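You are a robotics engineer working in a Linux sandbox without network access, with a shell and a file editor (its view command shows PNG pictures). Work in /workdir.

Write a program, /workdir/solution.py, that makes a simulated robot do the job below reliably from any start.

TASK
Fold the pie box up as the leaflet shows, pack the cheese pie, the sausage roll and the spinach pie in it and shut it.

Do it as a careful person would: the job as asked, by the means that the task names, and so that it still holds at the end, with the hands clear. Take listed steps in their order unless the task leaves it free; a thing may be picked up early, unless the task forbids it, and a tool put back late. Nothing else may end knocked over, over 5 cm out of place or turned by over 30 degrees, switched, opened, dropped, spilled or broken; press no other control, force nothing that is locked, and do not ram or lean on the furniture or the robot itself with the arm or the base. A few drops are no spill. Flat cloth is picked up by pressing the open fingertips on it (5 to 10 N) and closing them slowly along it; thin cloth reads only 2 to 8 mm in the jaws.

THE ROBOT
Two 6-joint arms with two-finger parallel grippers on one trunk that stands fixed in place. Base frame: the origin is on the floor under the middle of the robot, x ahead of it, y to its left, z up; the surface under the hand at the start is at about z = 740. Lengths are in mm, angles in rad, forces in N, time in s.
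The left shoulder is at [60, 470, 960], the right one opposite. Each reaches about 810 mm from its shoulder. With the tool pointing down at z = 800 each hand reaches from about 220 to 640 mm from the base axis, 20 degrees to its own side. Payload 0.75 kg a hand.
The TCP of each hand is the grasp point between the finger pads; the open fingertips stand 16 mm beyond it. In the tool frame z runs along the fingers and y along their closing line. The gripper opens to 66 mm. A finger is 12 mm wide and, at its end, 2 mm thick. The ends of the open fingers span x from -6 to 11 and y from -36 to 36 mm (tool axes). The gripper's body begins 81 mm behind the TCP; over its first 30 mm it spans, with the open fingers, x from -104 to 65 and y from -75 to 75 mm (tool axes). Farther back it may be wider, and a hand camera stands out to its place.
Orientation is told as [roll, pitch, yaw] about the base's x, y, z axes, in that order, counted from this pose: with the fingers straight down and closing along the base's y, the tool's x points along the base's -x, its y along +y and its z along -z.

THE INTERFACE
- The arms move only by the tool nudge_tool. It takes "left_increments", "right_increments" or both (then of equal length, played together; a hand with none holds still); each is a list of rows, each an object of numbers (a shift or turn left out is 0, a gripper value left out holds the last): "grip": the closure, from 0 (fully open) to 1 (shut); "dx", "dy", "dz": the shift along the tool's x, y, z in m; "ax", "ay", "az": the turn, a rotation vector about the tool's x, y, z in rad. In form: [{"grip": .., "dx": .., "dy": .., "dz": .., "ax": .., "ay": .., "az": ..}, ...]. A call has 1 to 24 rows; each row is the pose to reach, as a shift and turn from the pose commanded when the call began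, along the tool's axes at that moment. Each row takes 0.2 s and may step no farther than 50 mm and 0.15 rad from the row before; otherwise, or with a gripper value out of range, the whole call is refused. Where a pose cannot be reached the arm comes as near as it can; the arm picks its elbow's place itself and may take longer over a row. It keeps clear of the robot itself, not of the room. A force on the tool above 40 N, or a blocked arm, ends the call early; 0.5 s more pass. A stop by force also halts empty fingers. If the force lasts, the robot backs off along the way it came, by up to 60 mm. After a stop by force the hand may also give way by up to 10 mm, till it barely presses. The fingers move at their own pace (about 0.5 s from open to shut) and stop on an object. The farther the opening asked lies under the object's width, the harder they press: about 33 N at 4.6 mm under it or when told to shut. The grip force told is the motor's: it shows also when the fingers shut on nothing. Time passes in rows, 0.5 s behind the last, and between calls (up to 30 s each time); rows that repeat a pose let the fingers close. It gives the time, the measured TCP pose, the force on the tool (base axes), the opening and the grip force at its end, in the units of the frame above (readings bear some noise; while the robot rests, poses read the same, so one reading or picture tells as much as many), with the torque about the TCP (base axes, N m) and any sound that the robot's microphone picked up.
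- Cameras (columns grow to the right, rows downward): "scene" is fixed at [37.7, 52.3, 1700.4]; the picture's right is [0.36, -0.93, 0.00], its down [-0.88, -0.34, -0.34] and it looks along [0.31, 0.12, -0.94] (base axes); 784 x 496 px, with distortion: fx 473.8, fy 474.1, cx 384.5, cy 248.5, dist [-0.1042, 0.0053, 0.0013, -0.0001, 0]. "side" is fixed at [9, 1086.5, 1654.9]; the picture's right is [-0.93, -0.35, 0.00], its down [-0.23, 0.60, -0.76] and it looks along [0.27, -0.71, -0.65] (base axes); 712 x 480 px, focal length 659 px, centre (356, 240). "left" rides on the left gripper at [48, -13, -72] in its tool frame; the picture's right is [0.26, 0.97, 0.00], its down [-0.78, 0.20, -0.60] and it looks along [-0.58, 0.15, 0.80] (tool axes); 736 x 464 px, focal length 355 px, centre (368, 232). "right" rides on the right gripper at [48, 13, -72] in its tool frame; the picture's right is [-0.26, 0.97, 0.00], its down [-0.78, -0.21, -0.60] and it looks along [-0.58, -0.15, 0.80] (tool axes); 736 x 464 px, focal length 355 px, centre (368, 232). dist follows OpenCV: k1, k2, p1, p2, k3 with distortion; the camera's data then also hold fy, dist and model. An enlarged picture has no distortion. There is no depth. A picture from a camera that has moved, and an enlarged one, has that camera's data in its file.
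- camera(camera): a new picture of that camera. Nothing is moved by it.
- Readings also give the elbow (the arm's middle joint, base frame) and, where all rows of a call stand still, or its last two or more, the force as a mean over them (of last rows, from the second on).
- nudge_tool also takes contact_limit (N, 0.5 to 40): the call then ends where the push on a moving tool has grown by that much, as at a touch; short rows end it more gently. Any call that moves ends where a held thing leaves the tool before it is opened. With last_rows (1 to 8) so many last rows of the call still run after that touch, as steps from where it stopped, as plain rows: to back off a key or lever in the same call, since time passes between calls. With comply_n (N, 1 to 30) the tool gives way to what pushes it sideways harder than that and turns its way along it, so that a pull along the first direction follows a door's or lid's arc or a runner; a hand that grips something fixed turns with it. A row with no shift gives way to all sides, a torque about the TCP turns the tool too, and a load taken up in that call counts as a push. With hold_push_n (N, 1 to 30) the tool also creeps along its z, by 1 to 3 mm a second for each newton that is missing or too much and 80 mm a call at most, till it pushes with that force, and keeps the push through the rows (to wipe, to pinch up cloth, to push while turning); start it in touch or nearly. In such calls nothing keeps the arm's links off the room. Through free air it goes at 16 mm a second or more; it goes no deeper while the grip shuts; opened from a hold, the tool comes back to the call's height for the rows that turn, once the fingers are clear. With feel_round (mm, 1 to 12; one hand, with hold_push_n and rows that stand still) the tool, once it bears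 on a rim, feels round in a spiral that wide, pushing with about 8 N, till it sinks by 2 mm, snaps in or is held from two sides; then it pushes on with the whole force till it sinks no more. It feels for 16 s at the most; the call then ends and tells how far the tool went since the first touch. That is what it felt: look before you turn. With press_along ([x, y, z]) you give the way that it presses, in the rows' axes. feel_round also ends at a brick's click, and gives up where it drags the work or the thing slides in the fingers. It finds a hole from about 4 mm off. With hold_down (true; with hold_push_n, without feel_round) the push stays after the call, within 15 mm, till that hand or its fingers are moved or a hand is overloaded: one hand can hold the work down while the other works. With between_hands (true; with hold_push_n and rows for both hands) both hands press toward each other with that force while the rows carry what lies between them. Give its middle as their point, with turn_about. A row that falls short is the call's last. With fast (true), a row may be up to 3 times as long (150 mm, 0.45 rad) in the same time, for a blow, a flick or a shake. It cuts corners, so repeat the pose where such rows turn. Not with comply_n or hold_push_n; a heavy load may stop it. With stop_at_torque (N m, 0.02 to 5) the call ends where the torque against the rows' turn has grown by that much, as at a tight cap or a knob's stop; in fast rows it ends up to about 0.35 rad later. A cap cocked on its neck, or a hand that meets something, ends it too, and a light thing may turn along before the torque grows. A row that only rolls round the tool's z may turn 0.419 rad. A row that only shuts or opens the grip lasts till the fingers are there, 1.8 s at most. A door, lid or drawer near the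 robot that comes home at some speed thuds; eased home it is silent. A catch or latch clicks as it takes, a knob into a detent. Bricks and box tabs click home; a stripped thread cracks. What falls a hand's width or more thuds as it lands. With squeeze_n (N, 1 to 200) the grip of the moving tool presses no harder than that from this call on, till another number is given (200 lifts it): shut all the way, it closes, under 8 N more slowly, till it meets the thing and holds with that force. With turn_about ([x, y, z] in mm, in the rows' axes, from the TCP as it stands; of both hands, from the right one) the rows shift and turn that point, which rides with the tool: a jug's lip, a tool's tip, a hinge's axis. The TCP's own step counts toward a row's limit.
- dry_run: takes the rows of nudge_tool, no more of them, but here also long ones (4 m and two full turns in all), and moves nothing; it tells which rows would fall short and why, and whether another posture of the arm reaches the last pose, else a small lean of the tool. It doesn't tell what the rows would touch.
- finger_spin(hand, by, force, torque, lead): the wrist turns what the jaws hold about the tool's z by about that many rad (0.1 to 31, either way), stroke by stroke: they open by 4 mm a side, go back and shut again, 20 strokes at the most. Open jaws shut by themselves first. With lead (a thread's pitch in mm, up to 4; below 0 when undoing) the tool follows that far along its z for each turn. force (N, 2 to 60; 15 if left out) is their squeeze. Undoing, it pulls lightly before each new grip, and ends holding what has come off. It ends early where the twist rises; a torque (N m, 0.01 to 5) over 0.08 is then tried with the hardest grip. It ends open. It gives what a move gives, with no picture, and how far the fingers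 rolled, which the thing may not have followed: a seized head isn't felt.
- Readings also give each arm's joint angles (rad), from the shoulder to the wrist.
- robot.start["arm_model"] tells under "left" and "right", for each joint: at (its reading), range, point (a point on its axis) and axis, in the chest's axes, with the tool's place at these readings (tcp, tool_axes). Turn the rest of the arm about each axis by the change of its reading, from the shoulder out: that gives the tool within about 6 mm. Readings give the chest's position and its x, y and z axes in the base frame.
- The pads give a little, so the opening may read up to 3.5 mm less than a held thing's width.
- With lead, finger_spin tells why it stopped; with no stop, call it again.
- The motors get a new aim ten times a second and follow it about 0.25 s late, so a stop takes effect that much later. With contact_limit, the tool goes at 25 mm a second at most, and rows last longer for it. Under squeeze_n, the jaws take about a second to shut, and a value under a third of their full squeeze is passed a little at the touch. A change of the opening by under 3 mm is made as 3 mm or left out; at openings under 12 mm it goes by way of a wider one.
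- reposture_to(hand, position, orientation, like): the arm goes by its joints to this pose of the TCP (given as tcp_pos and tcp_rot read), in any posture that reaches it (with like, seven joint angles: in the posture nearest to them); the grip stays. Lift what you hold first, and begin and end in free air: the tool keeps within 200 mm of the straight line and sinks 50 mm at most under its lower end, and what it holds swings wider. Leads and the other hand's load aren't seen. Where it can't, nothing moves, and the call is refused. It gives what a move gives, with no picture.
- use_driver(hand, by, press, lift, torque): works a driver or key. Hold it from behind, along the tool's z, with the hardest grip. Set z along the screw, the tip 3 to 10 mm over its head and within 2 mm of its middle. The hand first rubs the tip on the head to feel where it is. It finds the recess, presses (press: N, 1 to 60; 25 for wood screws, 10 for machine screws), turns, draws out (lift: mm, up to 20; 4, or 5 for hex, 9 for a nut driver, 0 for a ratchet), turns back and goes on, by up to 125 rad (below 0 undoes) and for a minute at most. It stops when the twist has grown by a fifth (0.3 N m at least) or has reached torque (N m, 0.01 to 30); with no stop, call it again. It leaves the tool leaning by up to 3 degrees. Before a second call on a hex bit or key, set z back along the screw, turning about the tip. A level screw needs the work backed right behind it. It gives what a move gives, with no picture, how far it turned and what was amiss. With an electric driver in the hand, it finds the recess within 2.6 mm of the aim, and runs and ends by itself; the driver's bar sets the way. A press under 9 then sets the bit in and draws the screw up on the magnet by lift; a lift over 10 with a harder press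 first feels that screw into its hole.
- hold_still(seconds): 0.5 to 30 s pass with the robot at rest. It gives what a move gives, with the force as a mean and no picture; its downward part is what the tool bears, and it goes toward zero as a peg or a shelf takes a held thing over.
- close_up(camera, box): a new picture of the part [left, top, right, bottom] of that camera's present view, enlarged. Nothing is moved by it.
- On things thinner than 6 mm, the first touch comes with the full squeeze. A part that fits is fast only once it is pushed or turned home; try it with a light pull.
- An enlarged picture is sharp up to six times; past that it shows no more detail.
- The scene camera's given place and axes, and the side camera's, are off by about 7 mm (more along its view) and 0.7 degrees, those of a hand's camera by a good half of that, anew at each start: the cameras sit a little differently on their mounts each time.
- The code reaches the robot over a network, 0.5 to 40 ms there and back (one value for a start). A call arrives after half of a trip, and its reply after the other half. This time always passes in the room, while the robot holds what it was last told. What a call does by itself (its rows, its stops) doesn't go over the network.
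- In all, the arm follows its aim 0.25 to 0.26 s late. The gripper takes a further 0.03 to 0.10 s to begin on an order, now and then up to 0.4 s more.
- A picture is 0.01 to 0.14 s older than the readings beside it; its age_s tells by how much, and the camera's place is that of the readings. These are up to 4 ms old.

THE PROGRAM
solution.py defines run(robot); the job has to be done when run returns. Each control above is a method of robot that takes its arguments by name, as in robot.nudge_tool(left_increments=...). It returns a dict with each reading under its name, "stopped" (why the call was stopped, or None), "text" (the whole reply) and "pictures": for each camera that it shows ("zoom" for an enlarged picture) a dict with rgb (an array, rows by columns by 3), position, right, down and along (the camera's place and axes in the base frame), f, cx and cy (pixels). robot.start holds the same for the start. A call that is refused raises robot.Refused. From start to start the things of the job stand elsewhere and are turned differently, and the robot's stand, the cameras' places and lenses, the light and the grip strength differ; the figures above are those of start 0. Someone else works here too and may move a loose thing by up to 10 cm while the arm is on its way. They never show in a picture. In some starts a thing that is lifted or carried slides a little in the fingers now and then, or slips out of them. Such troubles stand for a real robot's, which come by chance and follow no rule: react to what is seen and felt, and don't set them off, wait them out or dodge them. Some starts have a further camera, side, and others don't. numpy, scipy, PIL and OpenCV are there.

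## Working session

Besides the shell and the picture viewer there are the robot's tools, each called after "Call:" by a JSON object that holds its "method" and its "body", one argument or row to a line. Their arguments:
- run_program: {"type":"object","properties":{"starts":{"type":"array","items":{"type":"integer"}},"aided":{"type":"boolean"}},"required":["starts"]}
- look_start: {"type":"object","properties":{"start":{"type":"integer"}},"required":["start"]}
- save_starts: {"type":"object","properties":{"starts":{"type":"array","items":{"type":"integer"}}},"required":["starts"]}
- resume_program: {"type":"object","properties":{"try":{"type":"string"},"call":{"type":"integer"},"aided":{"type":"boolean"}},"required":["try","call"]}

Start 0 reads:
time_s: 0.0
left_tcp_pos: [379.7, 377.6, 1030.9]
left_tcp_rot: [0.005, 0.017, -0.002]
left_contact_force: [0.0, 0.4, 0.4]
left_wrist_torque: [0.0, 0.01, -0.03]
left_width: 65.9
left_finger_force: 0.2
left_joint angles: [0.281, -0.07, 0.0, 1.751, 0.0, 1.48, 0.279]
left_elbow: [97.0, 459.0, 1263.1]
right_tcp_pos: [349.8, -30.5, 986.1]
right_tcp_rot: [-0.019, 0.014, 0.007]
right_contact_force: [0.3, 1.0, 0.5]
right_wrist_torque: [0.01, 0.03, 0.03]
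right_width: 65.9
right_finger_force: 0.0
right_joint angles: [0.988, 0.667, 0.0, 0.813, 0.002, 1.684, 0.979]
right_elbow: [187.9, -276.1, 1159.0]
chest position: [-0.0, -0.0, 960.0]
chest axes: [[1.0, -0.0004, 0.0], [0.0004, 1.0, 0.0], [0.0, 0.0, 1.0]]
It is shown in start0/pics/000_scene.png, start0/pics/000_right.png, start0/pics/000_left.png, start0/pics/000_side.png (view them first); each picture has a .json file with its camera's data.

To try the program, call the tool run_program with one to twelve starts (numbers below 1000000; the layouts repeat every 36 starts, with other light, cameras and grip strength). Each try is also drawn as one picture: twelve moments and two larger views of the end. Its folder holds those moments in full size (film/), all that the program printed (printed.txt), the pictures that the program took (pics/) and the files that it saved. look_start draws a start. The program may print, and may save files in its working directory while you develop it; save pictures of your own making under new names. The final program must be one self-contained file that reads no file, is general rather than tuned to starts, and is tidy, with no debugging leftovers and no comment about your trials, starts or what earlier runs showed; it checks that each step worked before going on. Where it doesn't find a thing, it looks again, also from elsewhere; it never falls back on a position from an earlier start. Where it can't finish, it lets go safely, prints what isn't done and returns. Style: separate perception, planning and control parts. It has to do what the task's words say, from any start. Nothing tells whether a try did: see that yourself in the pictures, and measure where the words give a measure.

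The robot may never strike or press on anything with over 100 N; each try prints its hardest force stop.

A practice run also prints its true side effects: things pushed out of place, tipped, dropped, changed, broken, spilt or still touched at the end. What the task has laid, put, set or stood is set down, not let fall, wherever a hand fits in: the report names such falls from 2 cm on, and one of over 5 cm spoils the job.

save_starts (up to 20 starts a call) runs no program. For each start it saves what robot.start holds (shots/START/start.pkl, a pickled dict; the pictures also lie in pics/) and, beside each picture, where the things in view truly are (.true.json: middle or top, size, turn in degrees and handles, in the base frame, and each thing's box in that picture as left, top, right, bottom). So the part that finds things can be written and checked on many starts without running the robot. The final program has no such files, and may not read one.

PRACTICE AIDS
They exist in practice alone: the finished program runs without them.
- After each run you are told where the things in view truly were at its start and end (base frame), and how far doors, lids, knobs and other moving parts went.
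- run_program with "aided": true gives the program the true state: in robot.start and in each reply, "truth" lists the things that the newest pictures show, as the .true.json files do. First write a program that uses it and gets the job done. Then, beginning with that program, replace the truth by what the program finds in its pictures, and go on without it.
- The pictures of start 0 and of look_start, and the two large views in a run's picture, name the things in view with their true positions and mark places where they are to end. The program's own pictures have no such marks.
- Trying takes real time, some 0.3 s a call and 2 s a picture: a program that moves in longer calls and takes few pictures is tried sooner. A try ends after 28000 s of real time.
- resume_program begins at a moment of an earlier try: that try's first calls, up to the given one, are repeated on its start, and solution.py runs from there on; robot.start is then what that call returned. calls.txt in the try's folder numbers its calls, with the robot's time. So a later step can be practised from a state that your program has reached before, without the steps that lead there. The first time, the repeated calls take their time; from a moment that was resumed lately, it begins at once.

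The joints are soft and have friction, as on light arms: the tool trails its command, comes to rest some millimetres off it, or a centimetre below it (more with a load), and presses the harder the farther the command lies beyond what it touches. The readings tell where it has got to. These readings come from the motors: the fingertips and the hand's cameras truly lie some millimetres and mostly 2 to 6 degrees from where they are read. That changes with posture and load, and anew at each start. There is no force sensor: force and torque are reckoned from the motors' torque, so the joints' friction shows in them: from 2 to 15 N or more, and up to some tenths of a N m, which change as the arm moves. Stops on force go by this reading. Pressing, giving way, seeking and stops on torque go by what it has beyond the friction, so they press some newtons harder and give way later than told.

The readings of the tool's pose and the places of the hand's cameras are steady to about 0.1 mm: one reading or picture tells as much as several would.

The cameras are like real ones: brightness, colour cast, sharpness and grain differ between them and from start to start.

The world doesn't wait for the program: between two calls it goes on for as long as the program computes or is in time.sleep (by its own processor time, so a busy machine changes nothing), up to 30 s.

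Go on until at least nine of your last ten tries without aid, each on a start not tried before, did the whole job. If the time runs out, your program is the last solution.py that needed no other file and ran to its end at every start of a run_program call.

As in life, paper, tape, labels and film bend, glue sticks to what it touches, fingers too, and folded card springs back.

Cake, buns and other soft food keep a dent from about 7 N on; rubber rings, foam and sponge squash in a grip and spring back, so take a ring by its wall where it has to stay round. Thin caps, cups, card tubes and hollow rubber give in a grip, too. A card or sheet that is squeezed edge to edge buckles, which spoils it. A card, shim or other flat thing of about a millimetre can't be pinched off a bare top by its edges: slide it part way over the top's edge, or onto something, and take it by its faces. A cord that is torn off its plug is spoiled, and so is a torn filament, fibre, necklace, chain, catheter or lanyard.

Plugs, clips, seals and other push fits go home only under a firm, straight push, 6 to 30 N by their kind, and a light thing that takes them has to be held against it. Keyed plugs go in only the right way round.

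```bash
cd /workdir; ls -laR . | head -60; nproc; free -g; python3 -c "import cv2, numpy, scipy; print(cv2.__version__, numpy.__version__, scipy.__version__)"
```

```text
.:
total 16
drwxr-xr-x  4 agent agent 4096 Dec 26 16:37 .
drwxr-xr-x 22 root  root  4096 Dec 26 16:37 ..
drwxr-xr-x  2 agent agent 4096 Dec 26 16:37 pics
drwxr-xr-x  3 agent agent 4096 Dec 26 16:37 start0

./pics:
total 8
drwxr-xr-x 2 agent agent 4096 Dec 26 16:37 .
drwxr-xr-x 4 agent agent 4096 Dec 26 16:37 ..

./start0:
total 12
drwxr-xr-x 3 agent agent 4096 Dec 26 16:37 .
drwxr-xr-x 4 agent agent 4096 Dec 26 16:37 ..
drwxr-xr-x 2 agent agent 4096 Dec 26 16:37 pics

./start0/pics:
total 1868
drwxr-xr-x 2 agent agent   4096 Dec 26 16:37 .
drwxr-xr-x 3 agent agent   4096 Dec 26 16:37 ..
-rw-r--r-- 1 agent agent    195 Jan  1  1970 000_left.json
-rw-r--r-- 1 agent agent 421121 Jan  1  1970 000_left.png
-rw-r--r-- 1 agent agent    198 Jan  1  1970 000_right.json
-rw-r--r-- 1 agent agent 454934 Jan  1  1970 000_right.png
-rw-r--r-- 1 agent agent    272 Jan  1  1970 000_scene.json
-rw-r--r-- 1 agent agent 525913 Jan  1  1970 000_scene.png
-rw-r--r-- 1 agent agent    196 Jan  1  1970 000_side.json
-rw-r--r-- 1 agent agent 478991 Jan  1  1970 000_side.png
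2
               total        used        free      shared  buff/cache   available
Mem:               3           0           3           0           0           3
Swap:              0           0           0
4.12.0 2.3.5 1.16.1
```

View /workdir/start0/pics/000_scene.png

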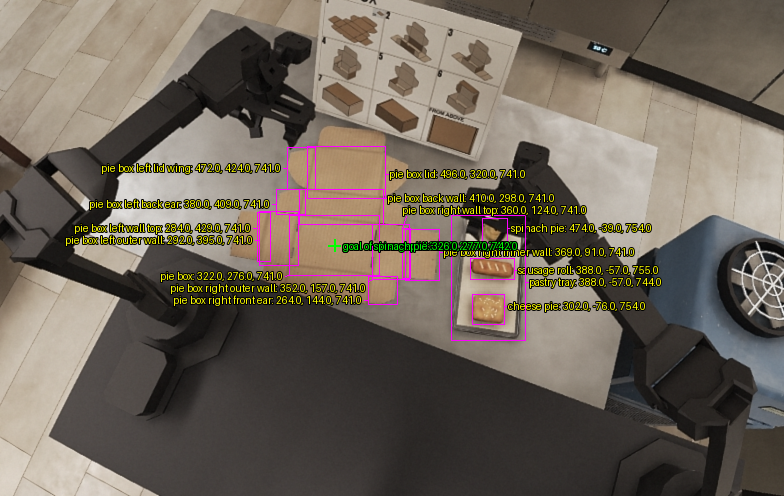

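View /workdir/start0/pics/000_right.png

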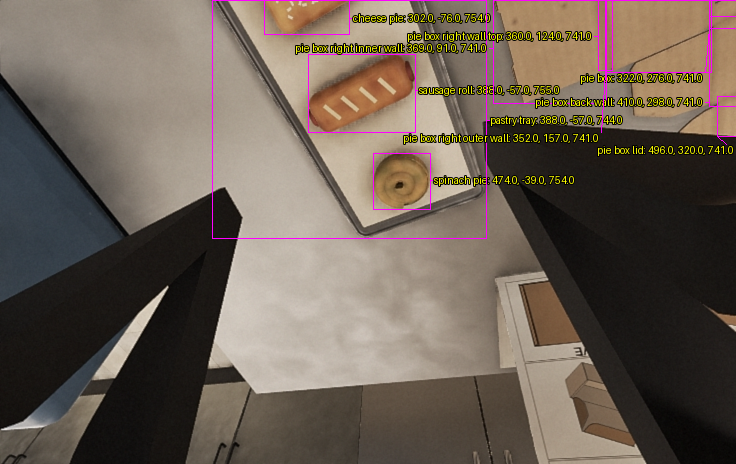

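View /workdir/start0/pics/000_left.png

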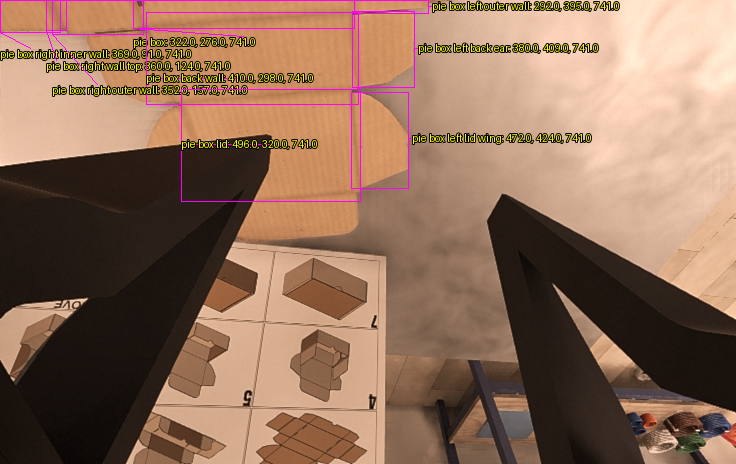

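View /workdir/start0/pics/000_side.png

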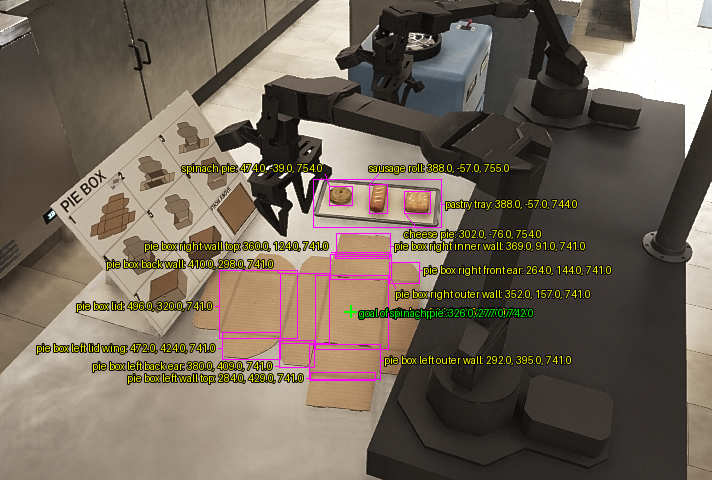

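Call:
{"method": "save_starts", "body": {
  "starts": [0,1,2,3,4,5,6,7,8,9,10,11,12,13,14,15,16,17,18,19]
}}

```text
shots/0: start.pkl, pics/000_scene.true.json, pics/000_right.true.json, pics/000_left.true.json, pics/000_side.true.json
shots/1: start.pkl, pics/000_scene.true.json, pics/000_right.true.json, pics/000_left.true.json, pics/000_side.true.json
shots/2: start.pkl, pics/000_scene.true.json, pics/000_right.true.json, pics/000_left.true.json, pics/000_side.true.json
shots/3: start.pkl, pics/000_scene.true.json, pics/000_right.true.json, pics/000_left.true.json, pics/000_side.true.json
shots/4: start.pkl, pics/000_scene.true.json, pics/000_right.true.json, pics/000_left.true.json, pics/000_side.true.json
shots/5: start.pkl, pics/000_scene.true.json, pics/000_right.true.json, pics/000_left.true.json, pics/000_side.true.json
shots/6: start.pkl, pics/000_scene.true.json, pics/000_right.true.json, pics/000_left.true.json, pics/000_side.true.json
shots/7: start.pkl, pics/000_scene.true.json, pics/000_right.true.json, pics/000_left.true.json, pics/000_side.true.json
shots/8: start.pkl, pics/000_scene.true.json, pics/000_right.true.json, pics/000_left.true.json, pics/000_side.true.json
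shots/9: start.pkl, pics/000_scene.true.json, pics/000_right.true.json, pics/000_left.true.json, pics/000_side.true.json
shots/10: start.pkl, pics/000_scene.true.json, pics/000_right.true.json, pics/000_left.true.json, pics/000_side.true.json
shots/11: start.pkl, pics/000_scene.true.json, pics/000_right.true.json, pics/000_left.true.json, pics/000_side.true.json
shots/12: start.pkl, pics/000_scene.true.json, pics/000_right.true.json, pics/000_left.true.json, pics/000_side.true.json
shots/13: start.pkl, pics/000_scene.true.json, pics/000_right.true.json, pics/000_left.true.json, pics/000_side.true.json
shots/14: start.pkl, pics/000_scene.true.json, pics/000_right.true.json, pics/000_left.true.json, pics/000_side.true.json
shots/15: start.pkl, pics/000_scene.true.json, pics/000_right.true.json, pics/000_left.true.json, pics/000_side.true.json
shots/16: start.pkl, pics/000_scene.true.json, pics/000_right.true.json, pics/000_left.true.json, pics/000_side.true.json
shots/17: start.pkl, pics/000_scene.true.json, pics/000_right.true.json, pics/000_left.true.json, pics/000_side.true.json
shots/18: start.pkl, pics/000_scene.true.json, pics/000_right.true.json, pics/000_left.true.json, pics/000_side.true.json
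shots/19: start.pkl, pics/000_scene.true.json, pics/000_right.true.json, pics/000_left.true.json, pics/000_side.true.json
```

```bash
cd /workdir; cat start0/pics/*.json; ls shots shots/0 shots/0/pics; cat shots/0/pics/*scene*.true.json
```

```text
{"position": [333.2, 364.6, 1104.1], "right": [-0.2538, 0.9672, 0.0109], "down": [0.7871, 0.1999, 0.5836], "along": [0.5621, 0.1567, -0.812], "f": 354.6, "cx": 368.0, "cy": 232.0, "age_s": 0.017}{"position": [303.7, -16.4, 1059.1], "right": [0.2492, 0.9682, -0.0221], "down": [0.7856, -0.1887, 0.5893], "along": [0.5664, -0.1641, -0.8076], "f": 354.6, "cx": 368.0, "cy": 232.0, "age_s": 0.031}{"position": [37.7, 52.3, 1700.4], "right": [0.3577, -0.9338, 0.0], "down": [-0.8792, -0.3368, -0.3372], "along": [0.3149, 0.1206, -0.9414], "f": 473.8, "cx": 384.5, "cy": 248.5, "fy": 474.1, "dist": [-0.1042, 0.0053, 0.0013, -0.0001, 0], "model": "radial", "age_s": 0.08}{"position": [9.0, 1086.5, 1654.9], "right": [-0.9349, -0.3549, 0.0], "down": [-0.2291, 0.6035, -0.7638], "along": [0.2711, -0.7141, -0.6455], "f": 659.4, "cx": 356.0, "cy": 240.0, "age_s": 0.091}shots:
0
1
10
11
12
13
14
15
16
17
18
19
2
3
4
5
6
7
8
9

shots/0:
pics
start.pkl

shots/0/pics:
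000_left.json
000_left.png
000_left.true.json
000_right.json
000_right.png
000_right.true.json
000_scene.json
000_scene.png
000_scene.true.json
000_side.json
000_side.png
000_side.true.json
{"time_s": 0.0, "things": [{"name": "pie box", "centre": [322.0, 276.0, 741.0], "size": [181.0, 117.0, 2.0], "yaw": -76.0, "tilt": 0, "foot_top_z": [740.0, 742.0], "box": [289, 215, 379, 275]}, {"name": "cheese pie", "centre": [302.0, -76.0, 754.0], "size": [64.0, 54.0, 21.0], "yaw": -78.0, "tilt": 0, "foot_top_z": [744.0, 765.0], "box": [472, 294, 504, 324]}, {"name": "pie box inside", "top": [326.0, 277.0, 742.0], "size": [142.0, 91.0], "yaw": -76.0}, {"name": "sausage roll", "centre": [388.0, -57.0, 755.0], "size": [85.0, 33.0, 22.0], "yaw": -78.0, "tilt": 0, "foot_top_z": [744.0, 766.0], "box": [470, 258, 514, 279]}, {"name": "spinach pie", "centre": [474.0, -39.0, 754.0], "size": [54.0, 54.0, 20.0], "yaw": -78.0, "tilt": 0, "foot_top_z": [744.0, 763.0], "box": [482, 218, 507, 242]}, {"name": "pastry tray", "centre": [388.0, -57.0, 744.0], "size": [140.0, 280.0, 8.0], "yaw": -78.0, "tilt": 0, "foot_top_z": [740.0, 748.0], "box": [451, 215, 525, 340]}, {"name": "pie box right inner wall", "centre": [369.0, 91.0, 741.0], "handles": [[374.0, 68.0, 741.0]], "moves": "turns", "axis": [-0.97, -0.24, 0.0], "pivot": [361.0, 121.0, 741.0], "now": 0.0, "shut_open": [90.0, 0.0], "box": [405, 229, 439, 280]}, {"name": "pie box left back ear", "centre": [380.0, 409.0, 741.0], "handles": [[371.0, 428.0, 741.0]], "moves": "turns", "axis": [0.97, 0.24, 0.0], "pivot": [389.0, 384.0, 741.0], "now": 0.0, "shut_open": [90.0, 0.0], "box": [276, 189, 305, 214]}, {"name": "pie box right wall top", "centre": [360.0, 124.0, 741.0], "moves": "turns", "axis": [-0.97, -0.24, 0.0], "pivot": [360.0, 126.0, 741.0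], "now": 0.0, "shut_open": [90.0, 0.0], "box": [402, 228, 410, 278]}, {"name": "pie box back wall", "centre": [410.0, 298.0, 741.0], "moves": "turns", "axis": [0.24, -0.97, 0.0], "pivot": [379.0, 290.0, 741.0], "now": -0.0, "shut_open": [90.0, 0.0], "box": [299, 189, 383, 224]}, {"name": "pie box left outer wall", "centre": [292.0, 395.0, 741.0], "moves": "turns", "axis": [0.97, 0.24, 0.0], "pivot": [300.0, 364.0, 741.0], "now": -0.0, "shut_open": [90.0, 0.0], "box": [259, 211, 298, 265]}, {"name": "pie box left lid wing", "centre": [472.0, 424.0, 741.0], "handles": [[477.0, 450.0, 741.0]], "moves": "turns", "axis": [0.97, 0.24, 0.0], "pivot": [475.0, 400.0, 741.0], "now": 0.0, "shut_open": [90.0, 0.0], "box": [287, 147, 315, 189]}, {"name": "pie box left wall top", "centre": [284.0, 429.0, 741.0], "moves": "turns", "axis": [0.97, 0.24, 0.0], "pivot": [284.0, 426.0, 741.0], "now": 0.0, "shut_open": [90.0, 0.0], "box": [257, 212, 270, 261]}, {"name": "pie box right outer wall", "centre": [352.0, 157.0, 741.0], "moves": "turns", "axis": [-0.97, -0.24, 0.0], "pivot": [344.0, 188.0, 741.0], "now": -0.0, "shut_open": [90.0, 0.0], "box": [372, 224, 409, 279]}, {"name": "pie box right front ear", "centre": [264.0, 144.0, 741.0], "handles": [[272.0, 125.0, 741.0]], "moves": "turns", "axis": [-0.97, -0.24, 0.0], "pivot": [255.0, 168.0, 741.0], "now": -0.0, "shut_open": [90.0, 0.0], "box": [368, 276, 397, 304]}, {"name": "pie box lid", "centre": [496.0, 320.0, 741.0], "moves": "turns", "axis": [0.24, -0.97, 0.0], "pivot": [441.0, 306.0, 741.0], "now": -0.0, "shut_open": [90.0, 0.0], "box": [307, 146, 385, 198]}]}
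```

```bash
cd /workdir; cat > show.py <<'E'
import pickle,json,sys,glob
import numpy as np
d=pickle.load(open('shots/0/start.pkl','rb'))
for k,v in d.items():
    if k!='pictures': print(k,':',v)
for s in range(20):
    th={}
    for f in glob.glob(f'shots/{s}/pics/*.true.json'):
        for t in json.load(open(f))['things']: th[t['name']]=t
    print(s,[ (n.replace('pie ',''),th[n].get('centre'),th[n].get('size'),th[n].get('yaw')) for n in th if 'moves' not in th[n] and 'inside' not in n])
E
python3 show.py
```

```text
stopped : None
text : time_s: 0.0
left_tcp_pos: [379.7, 377.6, 1030.9]
left_tcp_rot: [0.005, 0.017, -0.002]
left_contact_force: [0.0, 0.4, 0.4]
left_wrist_torque: [0.0, 0.01, -0.03]
left_width: 65.9
left_finger_force: 0.2
left_joint angles: [0.281, -0.07, 0.0, 1.751, 0.0, 1.48, 0.279]
left_elbow: [97.0, 459.0, 1263.1]
right_tcp_pos: [349.8, -30.5, 986.1]
right_tcp_rot: [-0.019, 0.014, 0.007]
right_contact_force: [0.3, 1.0, 0.5]
right_wrist_torque: [0.01, 0.03, 0.03]
right_width: 65.9
right_finger_force: 0.0
right_joint angles: [0.988, 0.667, 0.0, 0.813, 0.002, 1.684, 0.979]
right_elbow: [187.9, -276.1, 1159.0]
chest position: [-0.0, -0.0, 960.0]
chest axes: [[1.0, -0.0004, 0.0], [0.0004, 1.0, 0.0], [0.0, 0.0, 1.0]]
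time_s : 0.0
left_tcp_pos : [379.7, 377.6, 1030.9]
left_tcp_rot : [0.005, 0.017, -0.002]
left_contact_force : [0.0, 0.4, 0.4]
left_wrist_torque : [0.0, 0.01, -0.03]
left_width : 65.9
left_finger_force : 0.2
left_joint angles : [0.281, -0.07, 0.0, 1.751, 0.0, 1.48, 0.279]
left_elbow : [97.0, 459.0, 1263.1]
right_tcp_pos : [349.8, -30.5, 986.1]
right_tcp_rot : [-0.019, 0.014, 0.007]
right_contact_force : [0.3, 1.0, 0.5]
right_wrist_torque : [0.01, 0.03, 0.03]
right_width : 65.9
right_finger_force : 0.0
right_joint angles : [0.988, 0.667, 0.0, 0.813, 0.002, 1.684, 0.979]
right_elbow : [187.9, -276.1, 1159.0]
chest position : [-0.0, -0.0, 960.0]
chest axes : [[1.0, -0.0004, 0.0], [0.0004, 1.0, 0.0], [0.0, 0.0, 1.0]]
arm_model : {'left': {'at': [0.2817, -0.07051, 0.0, 1.75091, -0.00052, 1.48091, 0.2796], 'range': [[-3.05433, 3.05433], [-1.81514, 1.22173], [0.0, 0.0], [0.03491, 3.10669], [-3.05433, 3.05433], [-1.8326, 2.19911], [-3.05433, 3.05433]], 'point': [[60.0, 470.0, -48.0], [60.0, 470.0, 0.0], [60.0, 470.0, 0.0], [96.8, 459.4, 303.5], [287.7, 404.1, 281.6], [383.2, 376.5, 270.6], [381.2, 377.1, 165.9]], 'axis': [[0.0, 0.0, -1.0], [0.2779, 0.9606, 0.0], [0.0, 0.0, 0.0], [0.2779, 0.9606, 0.0], [-0.9548, 0.2763, 0.1094], [0.278, 0.9606, 0.0006], [0.0188, -0.0061, 0.9998]], 'slides': [False, False, False, False, False, False, False], 'tcp': [379.5, 377.7, 70.9], 'tool_axes': [[-0.9998, 0.0013, 0.018], [0.0014, 1.0, 0.006], [-0.018, 0.0061, -0.9998]]}, 'right': {'at': [0.98751, 0.66724, 0.0, 0.81367, 0.0014, 1.68512, 0.9793], 'range': [[-3.05433, 3.05433], [-1.81514, 1.22173], [0.0, 0.0], [0.03491, 3.10669], [-3.05433, 3.05433], [-1.8326, 2.19911], [-3.05433, 3.05433]], 'point': [[60.0, -470.0, -48.1], [60.0, -470.0, 0.0], [60.0, -470.0, 0.0], [188.0, -276.0, 198.8], [297.7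, -109.7, 216.8], [352.5, -26.6, 225.8], [351.0, -28.7, 121.1]], 'axis': [[0.0, 0.0, 1.0], [-0.8347, 0.5507, 0.0], [0.0, 0.0, 0.0], [-0.8347, 0.5507, 0.0], [0.5485, 0.8313, 0.0898], [-0.8348, 0.5506, 0.0014], [-0.0146, -0.0195, -0.9997]], 'slides': [False, False, False, False, False, False, False], 'tcp': [349.7, -30.5, 26.1], 'tool_axes': [[-0.9999, -0.0076, 0.014], [-0.0079, 0.9998, -0.0194], [-0.0138, -0.0195, -0.9997]]}}
0 [('box', [322.0, 276.0, 741.0], [181.0, 117.0, 2.0], -76.0), ('cheese pie', [302.0, -76.0, 754.0], [64.0, 54.0, 21.0], -78.0), ('sausage roll', [388.0, -57.0, 755.0], [85.0, 33.0, 22.0], -78.0), ('spinach pie', [474.0, -39.0, 754.0], [54.0, 54.0, 20.0], -78.0), ('pastry tray', [388.0, -57.0, 744.0], [140.0, 280.0, 8.0], -78.0)]
1 [('box', [371.0, 172.0, 741.0], [181.0, 117.0, 2.0], -96.0), ('cheese pie', [526.0, -306.0, 754.0], [64.0, 54.0, 21.0], 54.0), ('sausage roll', [455.0, -255.0, 755.0], [85.0, 33.0, 22.0], 54.0), ('spinach pie', [383.0, -203.0, 754.0], [54.0, 54.0, 20.0], 54.0), ('pastry tray', [455.0, -255.0, 744.0], [140.0, 280.0, 8.0], 54.0)]
2 [('box', [310.0, 160.0, 741.0], [181.0, 117.0, 2.0], -111.0), ('cheese pie', [374.0, -105.0, 754.0], [64.0, 54.0, 21.0], -175.0), ('sausage roll', [382.0, -193.0, 755.0], [85.0, 33.0, 22.0], -175.0), ('spinach pie', [390.0, -280.0, 754.0], [54.0, 54.0, 20.0], -175.0), ('pastry tray', [382.0, -193.0, 744.0], [140.0, 280.0, 8.0], -175.0)]
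3 [('box', [343.0, 175.0, 741.0], [181.0, 117.0, 2.0], -70.0), ('cheese pie', [356.0, -75.0, 756.0], [64.0, 54.0, 21.0], -163.0), ('sausage roll', [381.0, -159.0, 756.0], [85.0, 33.0, 22.0], -163.0), ('spinach pie', [406.0, -243.0, 754.0], [54.0, 54.0, 20.0], -163.0), ('pastry tray', [381.0, -159.0, 745.0], [140.0, 280.0, 8.0], -163.0)]
4 [('box', [361.0, 217.0, 741.0], [181.0, 117.0, 2.0], -76.0), ('cheese pie', [321.0, -169.0, 754.0], [64.0, 54.0, 21.0], -85.0), ('sausage roll', [408.0, -161.0, 755.0], [85.0, 33.0, 22.0], -85.0), ('spinach pie', [496.0, -154.0, 754.0], [54.0, 54.0, 20.0], -85.0), ('pastry tray', [408.0, -161.0, 744.0], [140.0, 280.0, 8.0], -85.0)]
5 [('box', [319.0, 163.0, 741.0], [181.0, 117.0, 2.0], -57.0), ('cheese pie', [290.0, -148.0, 754.0], [64.0, 54.0, 21.0], -124.0), ('sausage roll', [363.0, -197.0, 755.0], [85.0, 33.0, 22.0], -124.0), ('spinach pie', [436.0, -247.0, 754.0], [54.0, 54.0, 20.0], -124.0), ('pastry tray', [363.0, -197.0, 744.0], [140.0, 280.0, 8.0], -124.0)]
6 [('box', [361.0, 111.0, 741.0], [181.0, 117.0, 2.0], -65.0), ('cheese pie', [539.0, -210.0, 754.0], [64.0, 54.0, 21.0], 106.0), ('sausage roll', [455.0, -234.0, 755.0], [85.0, 33.0, 22.0], 106.0), ('spinach pie', [370.0, -259.0, 754.0], [54.0, 54.0, 20.0], 106.0), ('pastry tray', [455.0, -234.0, 744.0], [140.0, 280.0, 8.0], 106.0)]
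7 [('box', [301.0, 275.0, 741.0], [181.0, 117.0, 2.0], -129.0), ('cheese pie', [496.0, -110.0, 754.0], [64.0, 54.0, 21.0], 88.0), ('sausage roll', [408.0, -107.0, 755.0], [85.0, 33.0, 22.0], 88.0), ('spinach pie', [320.0, -104.0, 754.0], [54.0, 54.0, 20.0], 88.0)]
8 [('box', [362.0, 20.0, 741.0], [181.0, 117.0, 2.0], -126.0), ('cheese pie', [600.0, -329.0, 754.0], [64.0, 54.0, 21.0], 78.0), ('sausage roll', [514.0, -311.0, 755.0], [85.0, 33.0, 22.0], 78.0), ('spinach pie', [428.0, -293.0, 754.0], [54.0, 54.0, 20.0], 78.0)]
9 [('box', [384.0, 315.0, 741.0], [181.0, 117.0, 2.0], -69.0), ('cheese pie', [409.0, -136.0, 754.0], [64.0, 54.0, 21.0], -29.0), ('sausage roll', [452.0, -59.0, 755.0], [85.0, 33.0, 22.0], -29.0), ('spinach pie', [495.0, 18.0, 754.0], [54.0, 54.0, 20.0], -29.0)]
10 [('box', [351.0, 91.0, 741.0], [181.0, 117.0, 2.0], -82.0), ('cheese pie', [305.0, -238.0, 754.0], [64.0, 54.0, 21.0], -109.0), ('sausage roll', [388.0, -267.0, 755.0], [85.0, 33.0, 22.0], -109.0), ('spinach pie', [471.0, -296.0, 754.0], [54.0, 54.0, 20.0], -109.0), ('pastry tray', [388.0, -267.0, 744.0], [140.0, 280.0, 8.0], -109.0)]
11 [('box', [345.0, 310.0, 741.0], [181.0, 117.0, 2.0], -81.0), ('cheese pie', [367.0, -141.0, 754.0], [64.0, 54.0, 21.0], -70.0), ('sausage roll', [450.0, -110.0, 755.0], [85.0, 33.0, 22.0], -70.0), ('spinach pie', [533.0, -79.0, 754.0], [54.0, 54.0, 20.0], -70.0), ('pastry tray', [450.0, -110.0, 744.0], [140.0, 280.0, 8.0], -70.0)]
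12 [('box', [372.0, 92.0, 741.0], [181.0, 117.0, 2.0], -66.0), ('cheese pie', [406.0, -177.0, 756.0], [64.0, 54.0, 21.0], -169.0), ('sausage roll', [422.0, -263.0, 756.0], [85.0, 33.0, 22.0], -169.0), ('spinach pie', [439.0, -349.0, 754.0], [54.0, 54.0, 20.0], -169.0), ('pastry tray', [422.0, -263.0, 745.0], [140.0, 280.0, 8.0], -169.0)]
13 [('box', [361.0, 277.0, 741.0], [181.0, 117.0, 2.0], -72.0), ('cheese pie', [384.0, -72.0, 754.0], [64.0, 54.0, 21.0], 161.0), ('sausage roll', [354.0, -155.0, 755.0], [85.0, 33.0, 22.0], 161.0), ('spinach pie', [325.0, -238.0, 754.0], [54.0, 54.0, 20.0], 161.0), ('pastry tray', [354.0, -155.0, 744.0], [140.0, 280.0, 8.0], 161.0)]
14 [('box', [307.0, 180.0, 741.0], [181.0, 117.0, 2.0], -98.0), ('cheese pie', [378.0, -101.0, 754.0], [64.0, 54.0, 21.0], -114.0), ('sausage roll', [459.0, -136.0, 755.0], [85.0, 33.0, 22.0], -114.0), ('spinach pie', [540.0, -172.0, 754.0], [54.0, 54.0, 20.0], -114.0), ('pastry tray', [459.0, -136.0, 744.0], [140.0, 280.0, 8.0], -114.0)]
15 [('box', [361.0, 146.0, 741.0], [181.0, 117.0, 2.0], -85.0), ('cheese pie', [493.0, -272.0, 754.0], [64.0, 54.0, 21.0], 73.0), ('sausage roll', [409.0, -246.0, 755.0], [85.0, 33.0, 22.0], 73.0), ('spinach pie', [324.0, -221.0, 754.0], [54.0, 54.0, 20.0], 73.0), ('pastry tray', [409.0, -246.0, 744.0], [140.0, 280.0, 8.0], 73.0)]
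16 [('box', [308.0, 130.0, 741.0], [181.0, 117.0, 2.0], -88.0), ('cheese pie', [277.0, -251.0, 754.0], [64.0, 54.0, 21.0], -101.0), ('sausage roll', [363.0, -268.0, 755.0], [85.0, 33.0, 22.0], -101.0), ('spinach pie', [449.0, -284.0, 754.0], [54.0, 54.0, 20.0], -101.0), ('pastry tray', [363.0, -268.0, 744.0], [140.0, 280.0, 8.0], -101.0)]
17 [('box', [318.0, 54.0, 741.0], [181.0, 117.0, 2.0], -116.0), ('cheese pie', [270.0, -235.0, 755.0], [64.0, 54.0, 21.0], -105.0), ('sausage roll', [355.0, -258.0, 756.0], [85.0, 33.0, 22.0], -105.0), ('spinach pie', [440.0, -280.0, 755.0], [54.0, 54.0, 20.0], -105.0), ('pastry tray', [355.0, -257.0, 745.0], [140.0, 280.0, 8.0], -105.0)]
18 [('box', [402.0, 286.0, 741.0], [181.0, 117.0, 2.0], -104.0), ('cheese pie', [364.0, -95.0, 754.0], [64.0, 54.0, 21.0], -70.0), ('sausage roll', [447.0, -64.0, 755.0], [85.0, 33.0, 22.0], -70.0), ('spinach pie', [529.0, -34.0, 754.0], [54.0, 54.0, 20.0], -70.0)]
19 [('box', [295.0, 202.0, 741.0], [181.0, 117.0, 2.0], -95.0), ('cheese pie', [359.0, -95.0, 754.0], [64.0, 54.0, 21.0], -75.0), ('sausage roll', [443.0, -72.0, 755.0], [85.0, 33.0, 22.0], -75.0), ('spinach pie', [528.0, -49.0, 754.0], [54.0, 54.0, 20.0], -75.0), ('pastry tray', [443.0, -72.0, 744.0], [140.0, 280.0, 8.0], -75.0)]
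```

```bash
cd /workdir; python3 -c "
from PIL import Image
for k in range(2):
  W=Image.new('RGB',(784*2,496*3))
  for i in range(6):
    W.paste(Image.open(f'shots/{k*6+i}/pics/000_scene.png'),((i%2)*784,(i//2)*496))
  W.save(f'pics/m{k}.png')
"
```

```text
(no output)
```

View /workdir/pics/m0.png

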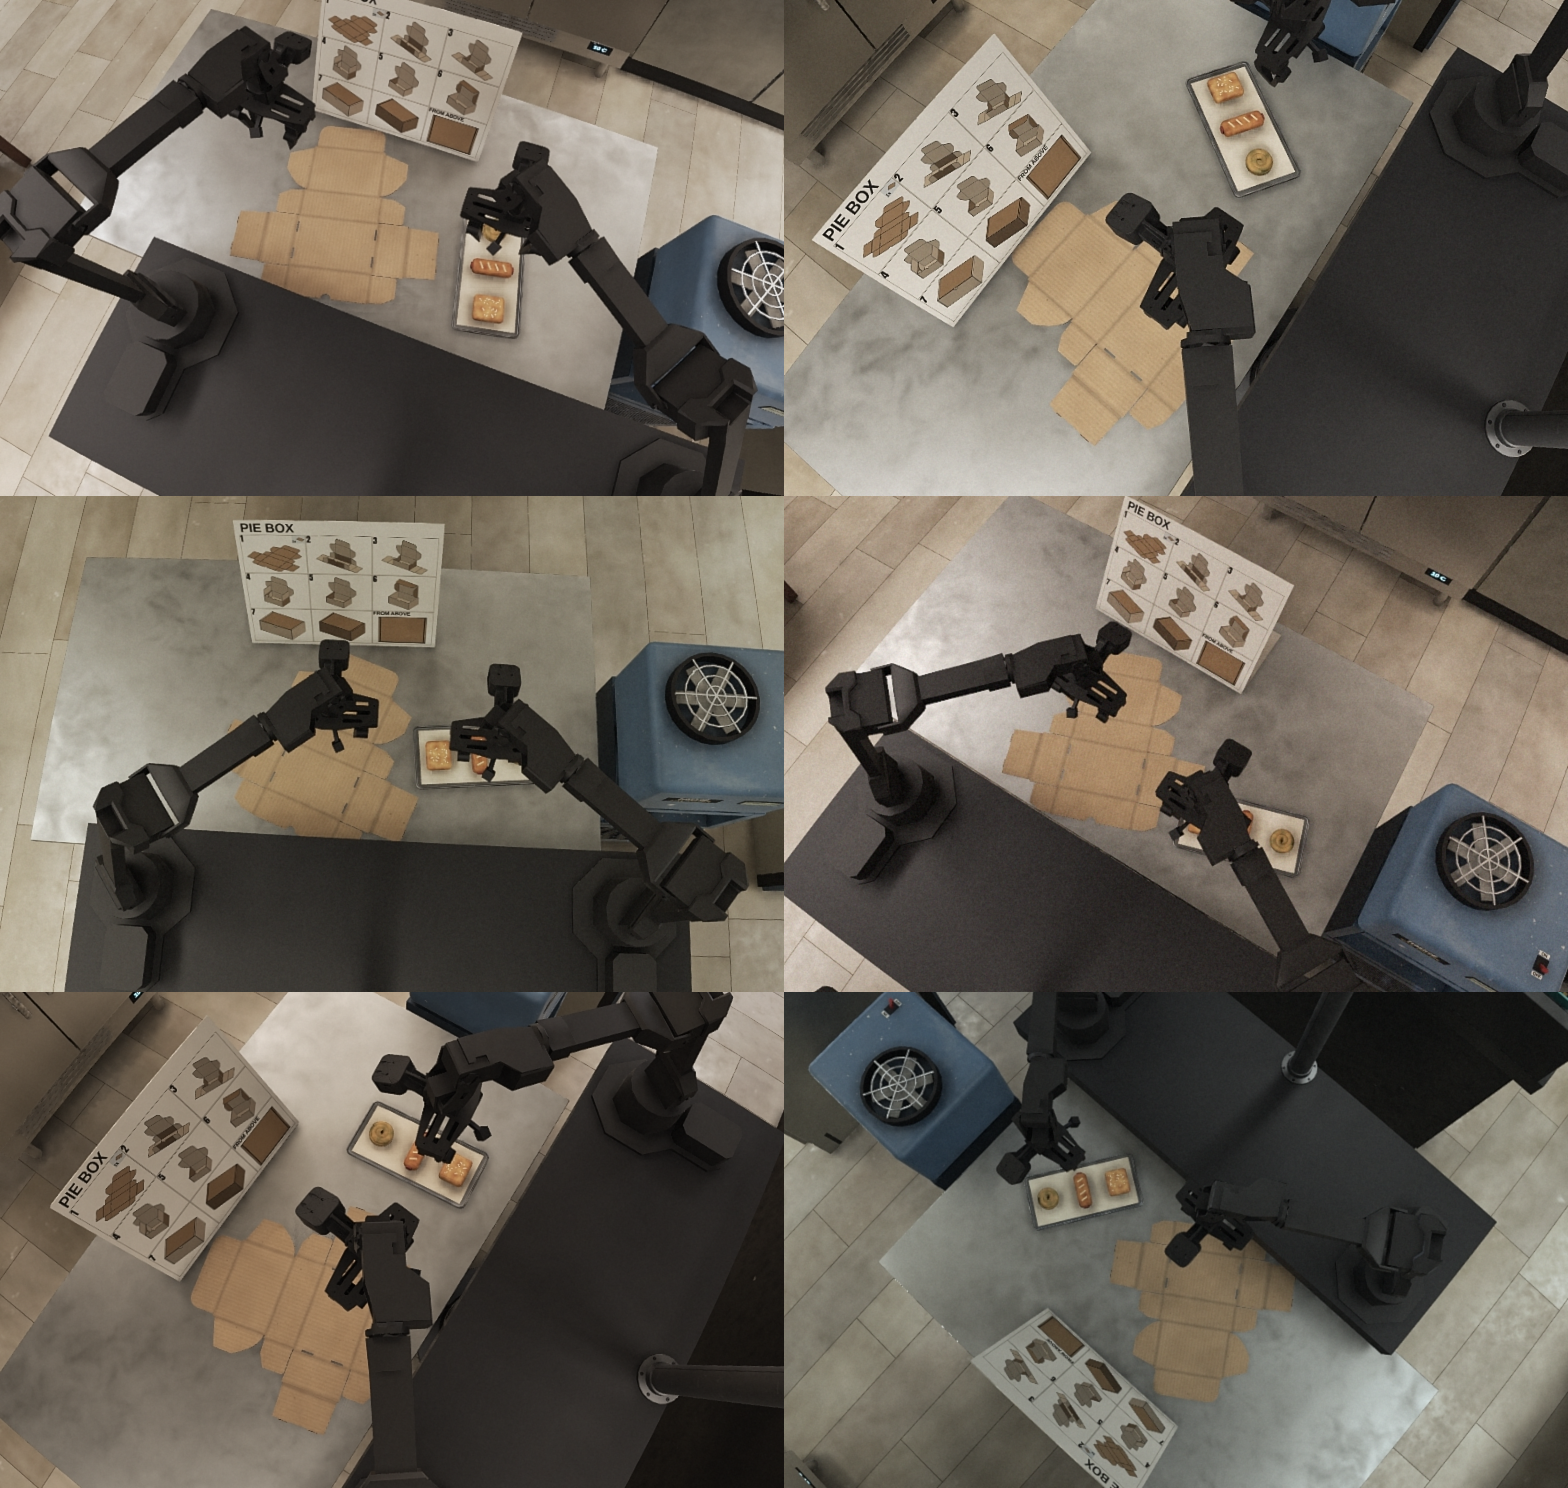

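```bash
cd /workdir; cat > solution.py <<'E'
import numpy as np, pickle
from PIL import Image
def run(robot):
    print({k:v for k,v in robot.start.items() if k not in('pictures','text','arm_model')})
    for i,(c,b) in enumerate([('scene',[800-784,40,310,330]),('scene',[20,130,170,260]),('scene',[100,60,250,190]),('scene',[90,180,240,310]),('scene',[170,100,320,230]),('scene',[220,180,480,450])]):
        r=robot.close_up(camera=c,box=b)
        print(r['text'], r['pictures']['zoom']['rgb'].shape)
E
```

```text
(no output)
```

Call:
{"method": "run_program", "body": {
  "starts": [1],
  "aided": true
}}

```text
start 1: the program ran to its end; ended at 0 s after 6 calls; force stops 0; side effects: none; picture: runs/002_start1/film.png
truly, at the start (base frame, mm): pie box middle [371.0, 172.0, 741.0], turned -96.0 degrees; cheese pie middle [526.0, -306.0, 754.0], turned 54.0 degrees; pie box inside top [375.0, 171.0, 742.0], turned -96.0 degrees; sausage roll middle [455.0, -255.0, 755.0], turned 54.0 degrees; spinach pie middle [383.0, -203.0, 754.0], turned 54.0 degrees; pastry tray middle [455.0, -255.0, 744.0], turned 54.0 degrees; pie box front wall middle [281.0, 181.0, 741.0], turned to 0.0 degrees (shut 90.0, open 0.0); pie box right front ear middle [271.0, 67.0, 741.0], turned to -0.0 degrees (shut 90.0, open 0.0); pie box right outer wall middle [359.0, 49.0, 741.0], turned to -0.0 degrees (shut 90.0, open 0.0); pie box right wall top middle [356.0, 15.0, 741.0], turned to 0.0 degrees (shut 90.0, open 0.0); pie box back wall middle [461.0, 163.0, 741.0], turned to -0.0 degrees (shut 90.0, open 0.0); pie box right back ear middle [448.0, 49.0, 741.0], turned to 0.0 degrees (shut 90.0, open 0.0); pie box right inner wall middle [352.0, -18.0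, 741.0], turned to 0.0 degrees (shut 90.0, open 0.0); pie box left front ear middle [294.0, 294.0, 741.0], turned to -0.0 degrees (shut 90.0, open 0.0); pie box left outer wall middle [383.0, 294.0, 741.0], turned to -0.0 degrees (shut 90.0, open 0.0); pie box left back ear middle [471.0, 277.0, 741.0], turned to 0.0 degrees (shut 90.0, open 0.0)
truly, at the end (base frame, mm): pie box middle [371.0, 172.0, 741.0], turned -96.0 degrees; cheese pie middle [526.0, -306.0, 754.0], turned 54.0 degrees; pie box inside top [375.0, 171.0, 742.0], turned -96.0 degrees; sausage roll middle [455.0, -255.0, 755.0], turned 54.0 degrees; spinach pie middle [383.0, -203.0, 754.0], turned 54.0 degrees; pastry tray middle [455.0, -255.0, 744.0], turned 54.0 degrees; pie box front wall middle [281.0, 181.0, 741.0], turned to 0.0 degrees (shut 90.0, open 0.0); pie box right front ear middle [271.0, 67.0, 741.0], turned to -0.0 degrees (shut 90.0, open 0.0); pie box right outer wall middle [359.0, 49.0, 741.0], turned to -0.0 degrees (shut 90.0, open 0.0); pie box right wall top middle [356.0, 15.0, 741.0], turned to 0.0 degrees (shut 90.0, open 0.0); pie box back wall middle [461.0, 163.0, 741.0], turned to -0.0 degrees (shut 90.0, open 0.0); pie box right back ear middle [448.0, 49.0, 741.0], turned to 0.0 degrees (shut 90.0, open 0.0); pie box right inner wall middle [352.0, -18.0, 741.0], turned to 0.0 degrees (shut 90.0, open 0.0); pie box left front ear middle [294.0, 294.0, 741.0], turned to -0.0 degrees (shut 90.0, open 0.0); pie box left outer wall middle [383.0, 294.0, 741.0], turned to -0.0 degrees (shut 90.0, open 0.0); pie box left back ear middle [471.0, 277.0, 741.0], turned to 0.0 degrees (shut 90.0, open 0.0)
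truly, parts that move: pie box front wall turns from 90 (shut) to 0 (open) degrees: 0 at the start, 0 to 0 on the way, 0 at the end; pie box right front ear turns from 90 (shut) to 0 (open) degrees: -0 at the start, -0 to -0 on the way, -0 at the end; pie box right outer wall turns from 90 (shut) to 0 (open) degrees: -0 at the start, -0 to -0 on the way, -0 at the end; pie box right wall top turns from 90 (shut) to 0 (open) degrees: 0 at the start, 0 to 0 on the way, 0 at the end; pie box back wall turns from 90 (shut) to 0 (open) degrees: -0 at the start, -0 to -0 on the way, -0 at the end; pie box right back ear turns from 90 (shut) to 0 (open) degrees: 0 at the start, 0 to 0 on the way, 0 at the end; pie box right inner wall turns from 90 (shut) to 0 (open) degrees: 0 at the start, 0 to 0 on the way, 0 at the end; pie box left front ear turns from 90 (shut) to 0 (open) degrees: -0 at the start, -0 to -0 on the way, -0 at the end
ame': 'pastry tray', 'centre': [455.0, -255.0, 744.0], 'size': [140.0, 280.0, 8.0], 'yaw': 54.0, 'tilt': 0, 'foot_top_z': [740.0, 748.0]}, {'name': 'pie box front wall', 'centre': [281.0, 181.0, 741.0], 'moves': 'turns', 'axis': [0.1, 1.0, 0.0], 'pivot': [313.0, 177.0, 741.0], 'now': 0.0, 'shut_open': [90.0, 0.0]}, {'name': 'pie box right front ear', 'centre': [271.0, 67.0, 741.0], 'handles': [[273.0, 46.0, 741.0]], 'moves': 'turns', 'axis': [-1.0, 0.1, 0.0], 'pivot': [272.0, 93.0, 741.0], 'now': -0.0, 'shut_open': [90.0, 0.0]}, {'name': 'pie box right outer wall', 'centre': [359.0, 49.0, 741.0], 'moves': 'turns', 'axis': [-1.0, 0.1, 0.0], 'pivot': [362.0, 81.0, 741.0], 'now': -0.0, 'shut_open': [90.0, 0.0]}, {'name': 'pie box right wall top', 'centre': [356.0, 15.0, 741.0], 'moves': 'turns', 'axis': [-1.0, 0.1, 0.0], 'pivot': [356.0, 18.0, 741.0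], 'now': 0.0, 'shut_open': [90.0, 0.0]}, {'name': 'pie box back wall', 'centre': [461.0, 163.0, 741.0], 'moves': 'turns', 'axis': [-0.1, -1.0, 0.0], 'pivot': [429.0, 166.0, 741.0], 'now': -0.0, 'shut_open': [90.0, 0.0]}, {'name': 'pie box right back ear', 'centre': [448.0, 49.0, 741.0], 'handles': [[442.0, 29.0, 741.0]], 'moves': 'turns', 'axis': [-1.0, 0.1, 0.0], 'pivot': [453.0, 75.0, 741.0], 'now': 0.0, 'shut_open': [90.0, 0.0]}, {'name': 'pie box right inner wall', 'centre': [352.0, -18.0, 741.0], 'handles': [[350.0, -42.0, 741.0]], 'moves': 'turns', 'axis': [-1.0, 0.1, 0.0], 'pivot': [355.0, 13.0, 741.0], 'now': 0.0, 'shut_open': [90.0, 0.0]}, {'name': 'pie box left front ear', 'centre': [294.0, 294.0, 741.0], 'handles': [[300.0, 314.0, 741.0]], 'moves': 'turns', 'axis': [1.0, -0.1, 0.0], 'pivot': [289.0, 269.0, 741.0], 'now': -0.0, 'shut_open': [90.0, 0.0]}, {'name': 'pie box left outer wall', 'centre': [383.0, 294.0, 741.0], 'moves': 'turns', 'axis': [1.0, -0.1, 0.0], 'pivot': [380.0, 262.0, 741.0], 'now': -0.0, 'shut_open': [90.0, 0.0]}, {'name': 'pie box left back ear', 'centre': [471.0, 277.0, 741.0], 'handles': [[469.0, 298.0, 741.0]], 'moves': 'turns', 'axis': [1.0, -0.1, 0.0], 'pivot': [470.0, 251.0, 741.0], 'now': 0.0, 'shut_open': [90.0, 0.0]}]}
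1.62 times; it has an f, cx and cy of its own (501, 784, 3)
3.65 times; it has an f, cx and cy of its own (501, 784, 3)
3.63 times; it has an f, cx and cy of its own (501, 784, 3)
3.74 times; it has an f, cx and cy of its own (501, 784, 3)
3.75 times; it has an f, cx and cy of its own (501, 784, 3)
1.82 times; it has an f, cx and cy of its own (501, 784, 3)
```

```bash
cd /workdir; ls -R runs/002_start1 | head -40; cat runs/002_start1/calls.txt
```

```text
runs/002_start1:
calls.txt
film
film.png
pics
printed.txt
solution.py

runs/002_start1/film:
00_0s.png
01_0s.png
02_0s.png
03_0s.png
04_0s.png
05_0s.png
06_0s.png
07_0s.png
08_0s.png
09_0s.png
10_0s.png
11_0s.png

runs/002_start1/pics:
000_left.json
000_left.png
000_right.json
000_right.png
000_scene.json
000_scene.png
000_side.json
000_side.png
001_zoom.json
001_zoom.png
002_zoom.json
002_zoom.png
003_zoom.json
003_zoom.png
004_zoom.json
004_zoom.png
005_zoom.json
1 0.1 s close_up
2 0.1 s close_up
3 0.1 s close_up
4 0.1 s close_up
5 0.2 s close_up
6 0.2 s close_up
```

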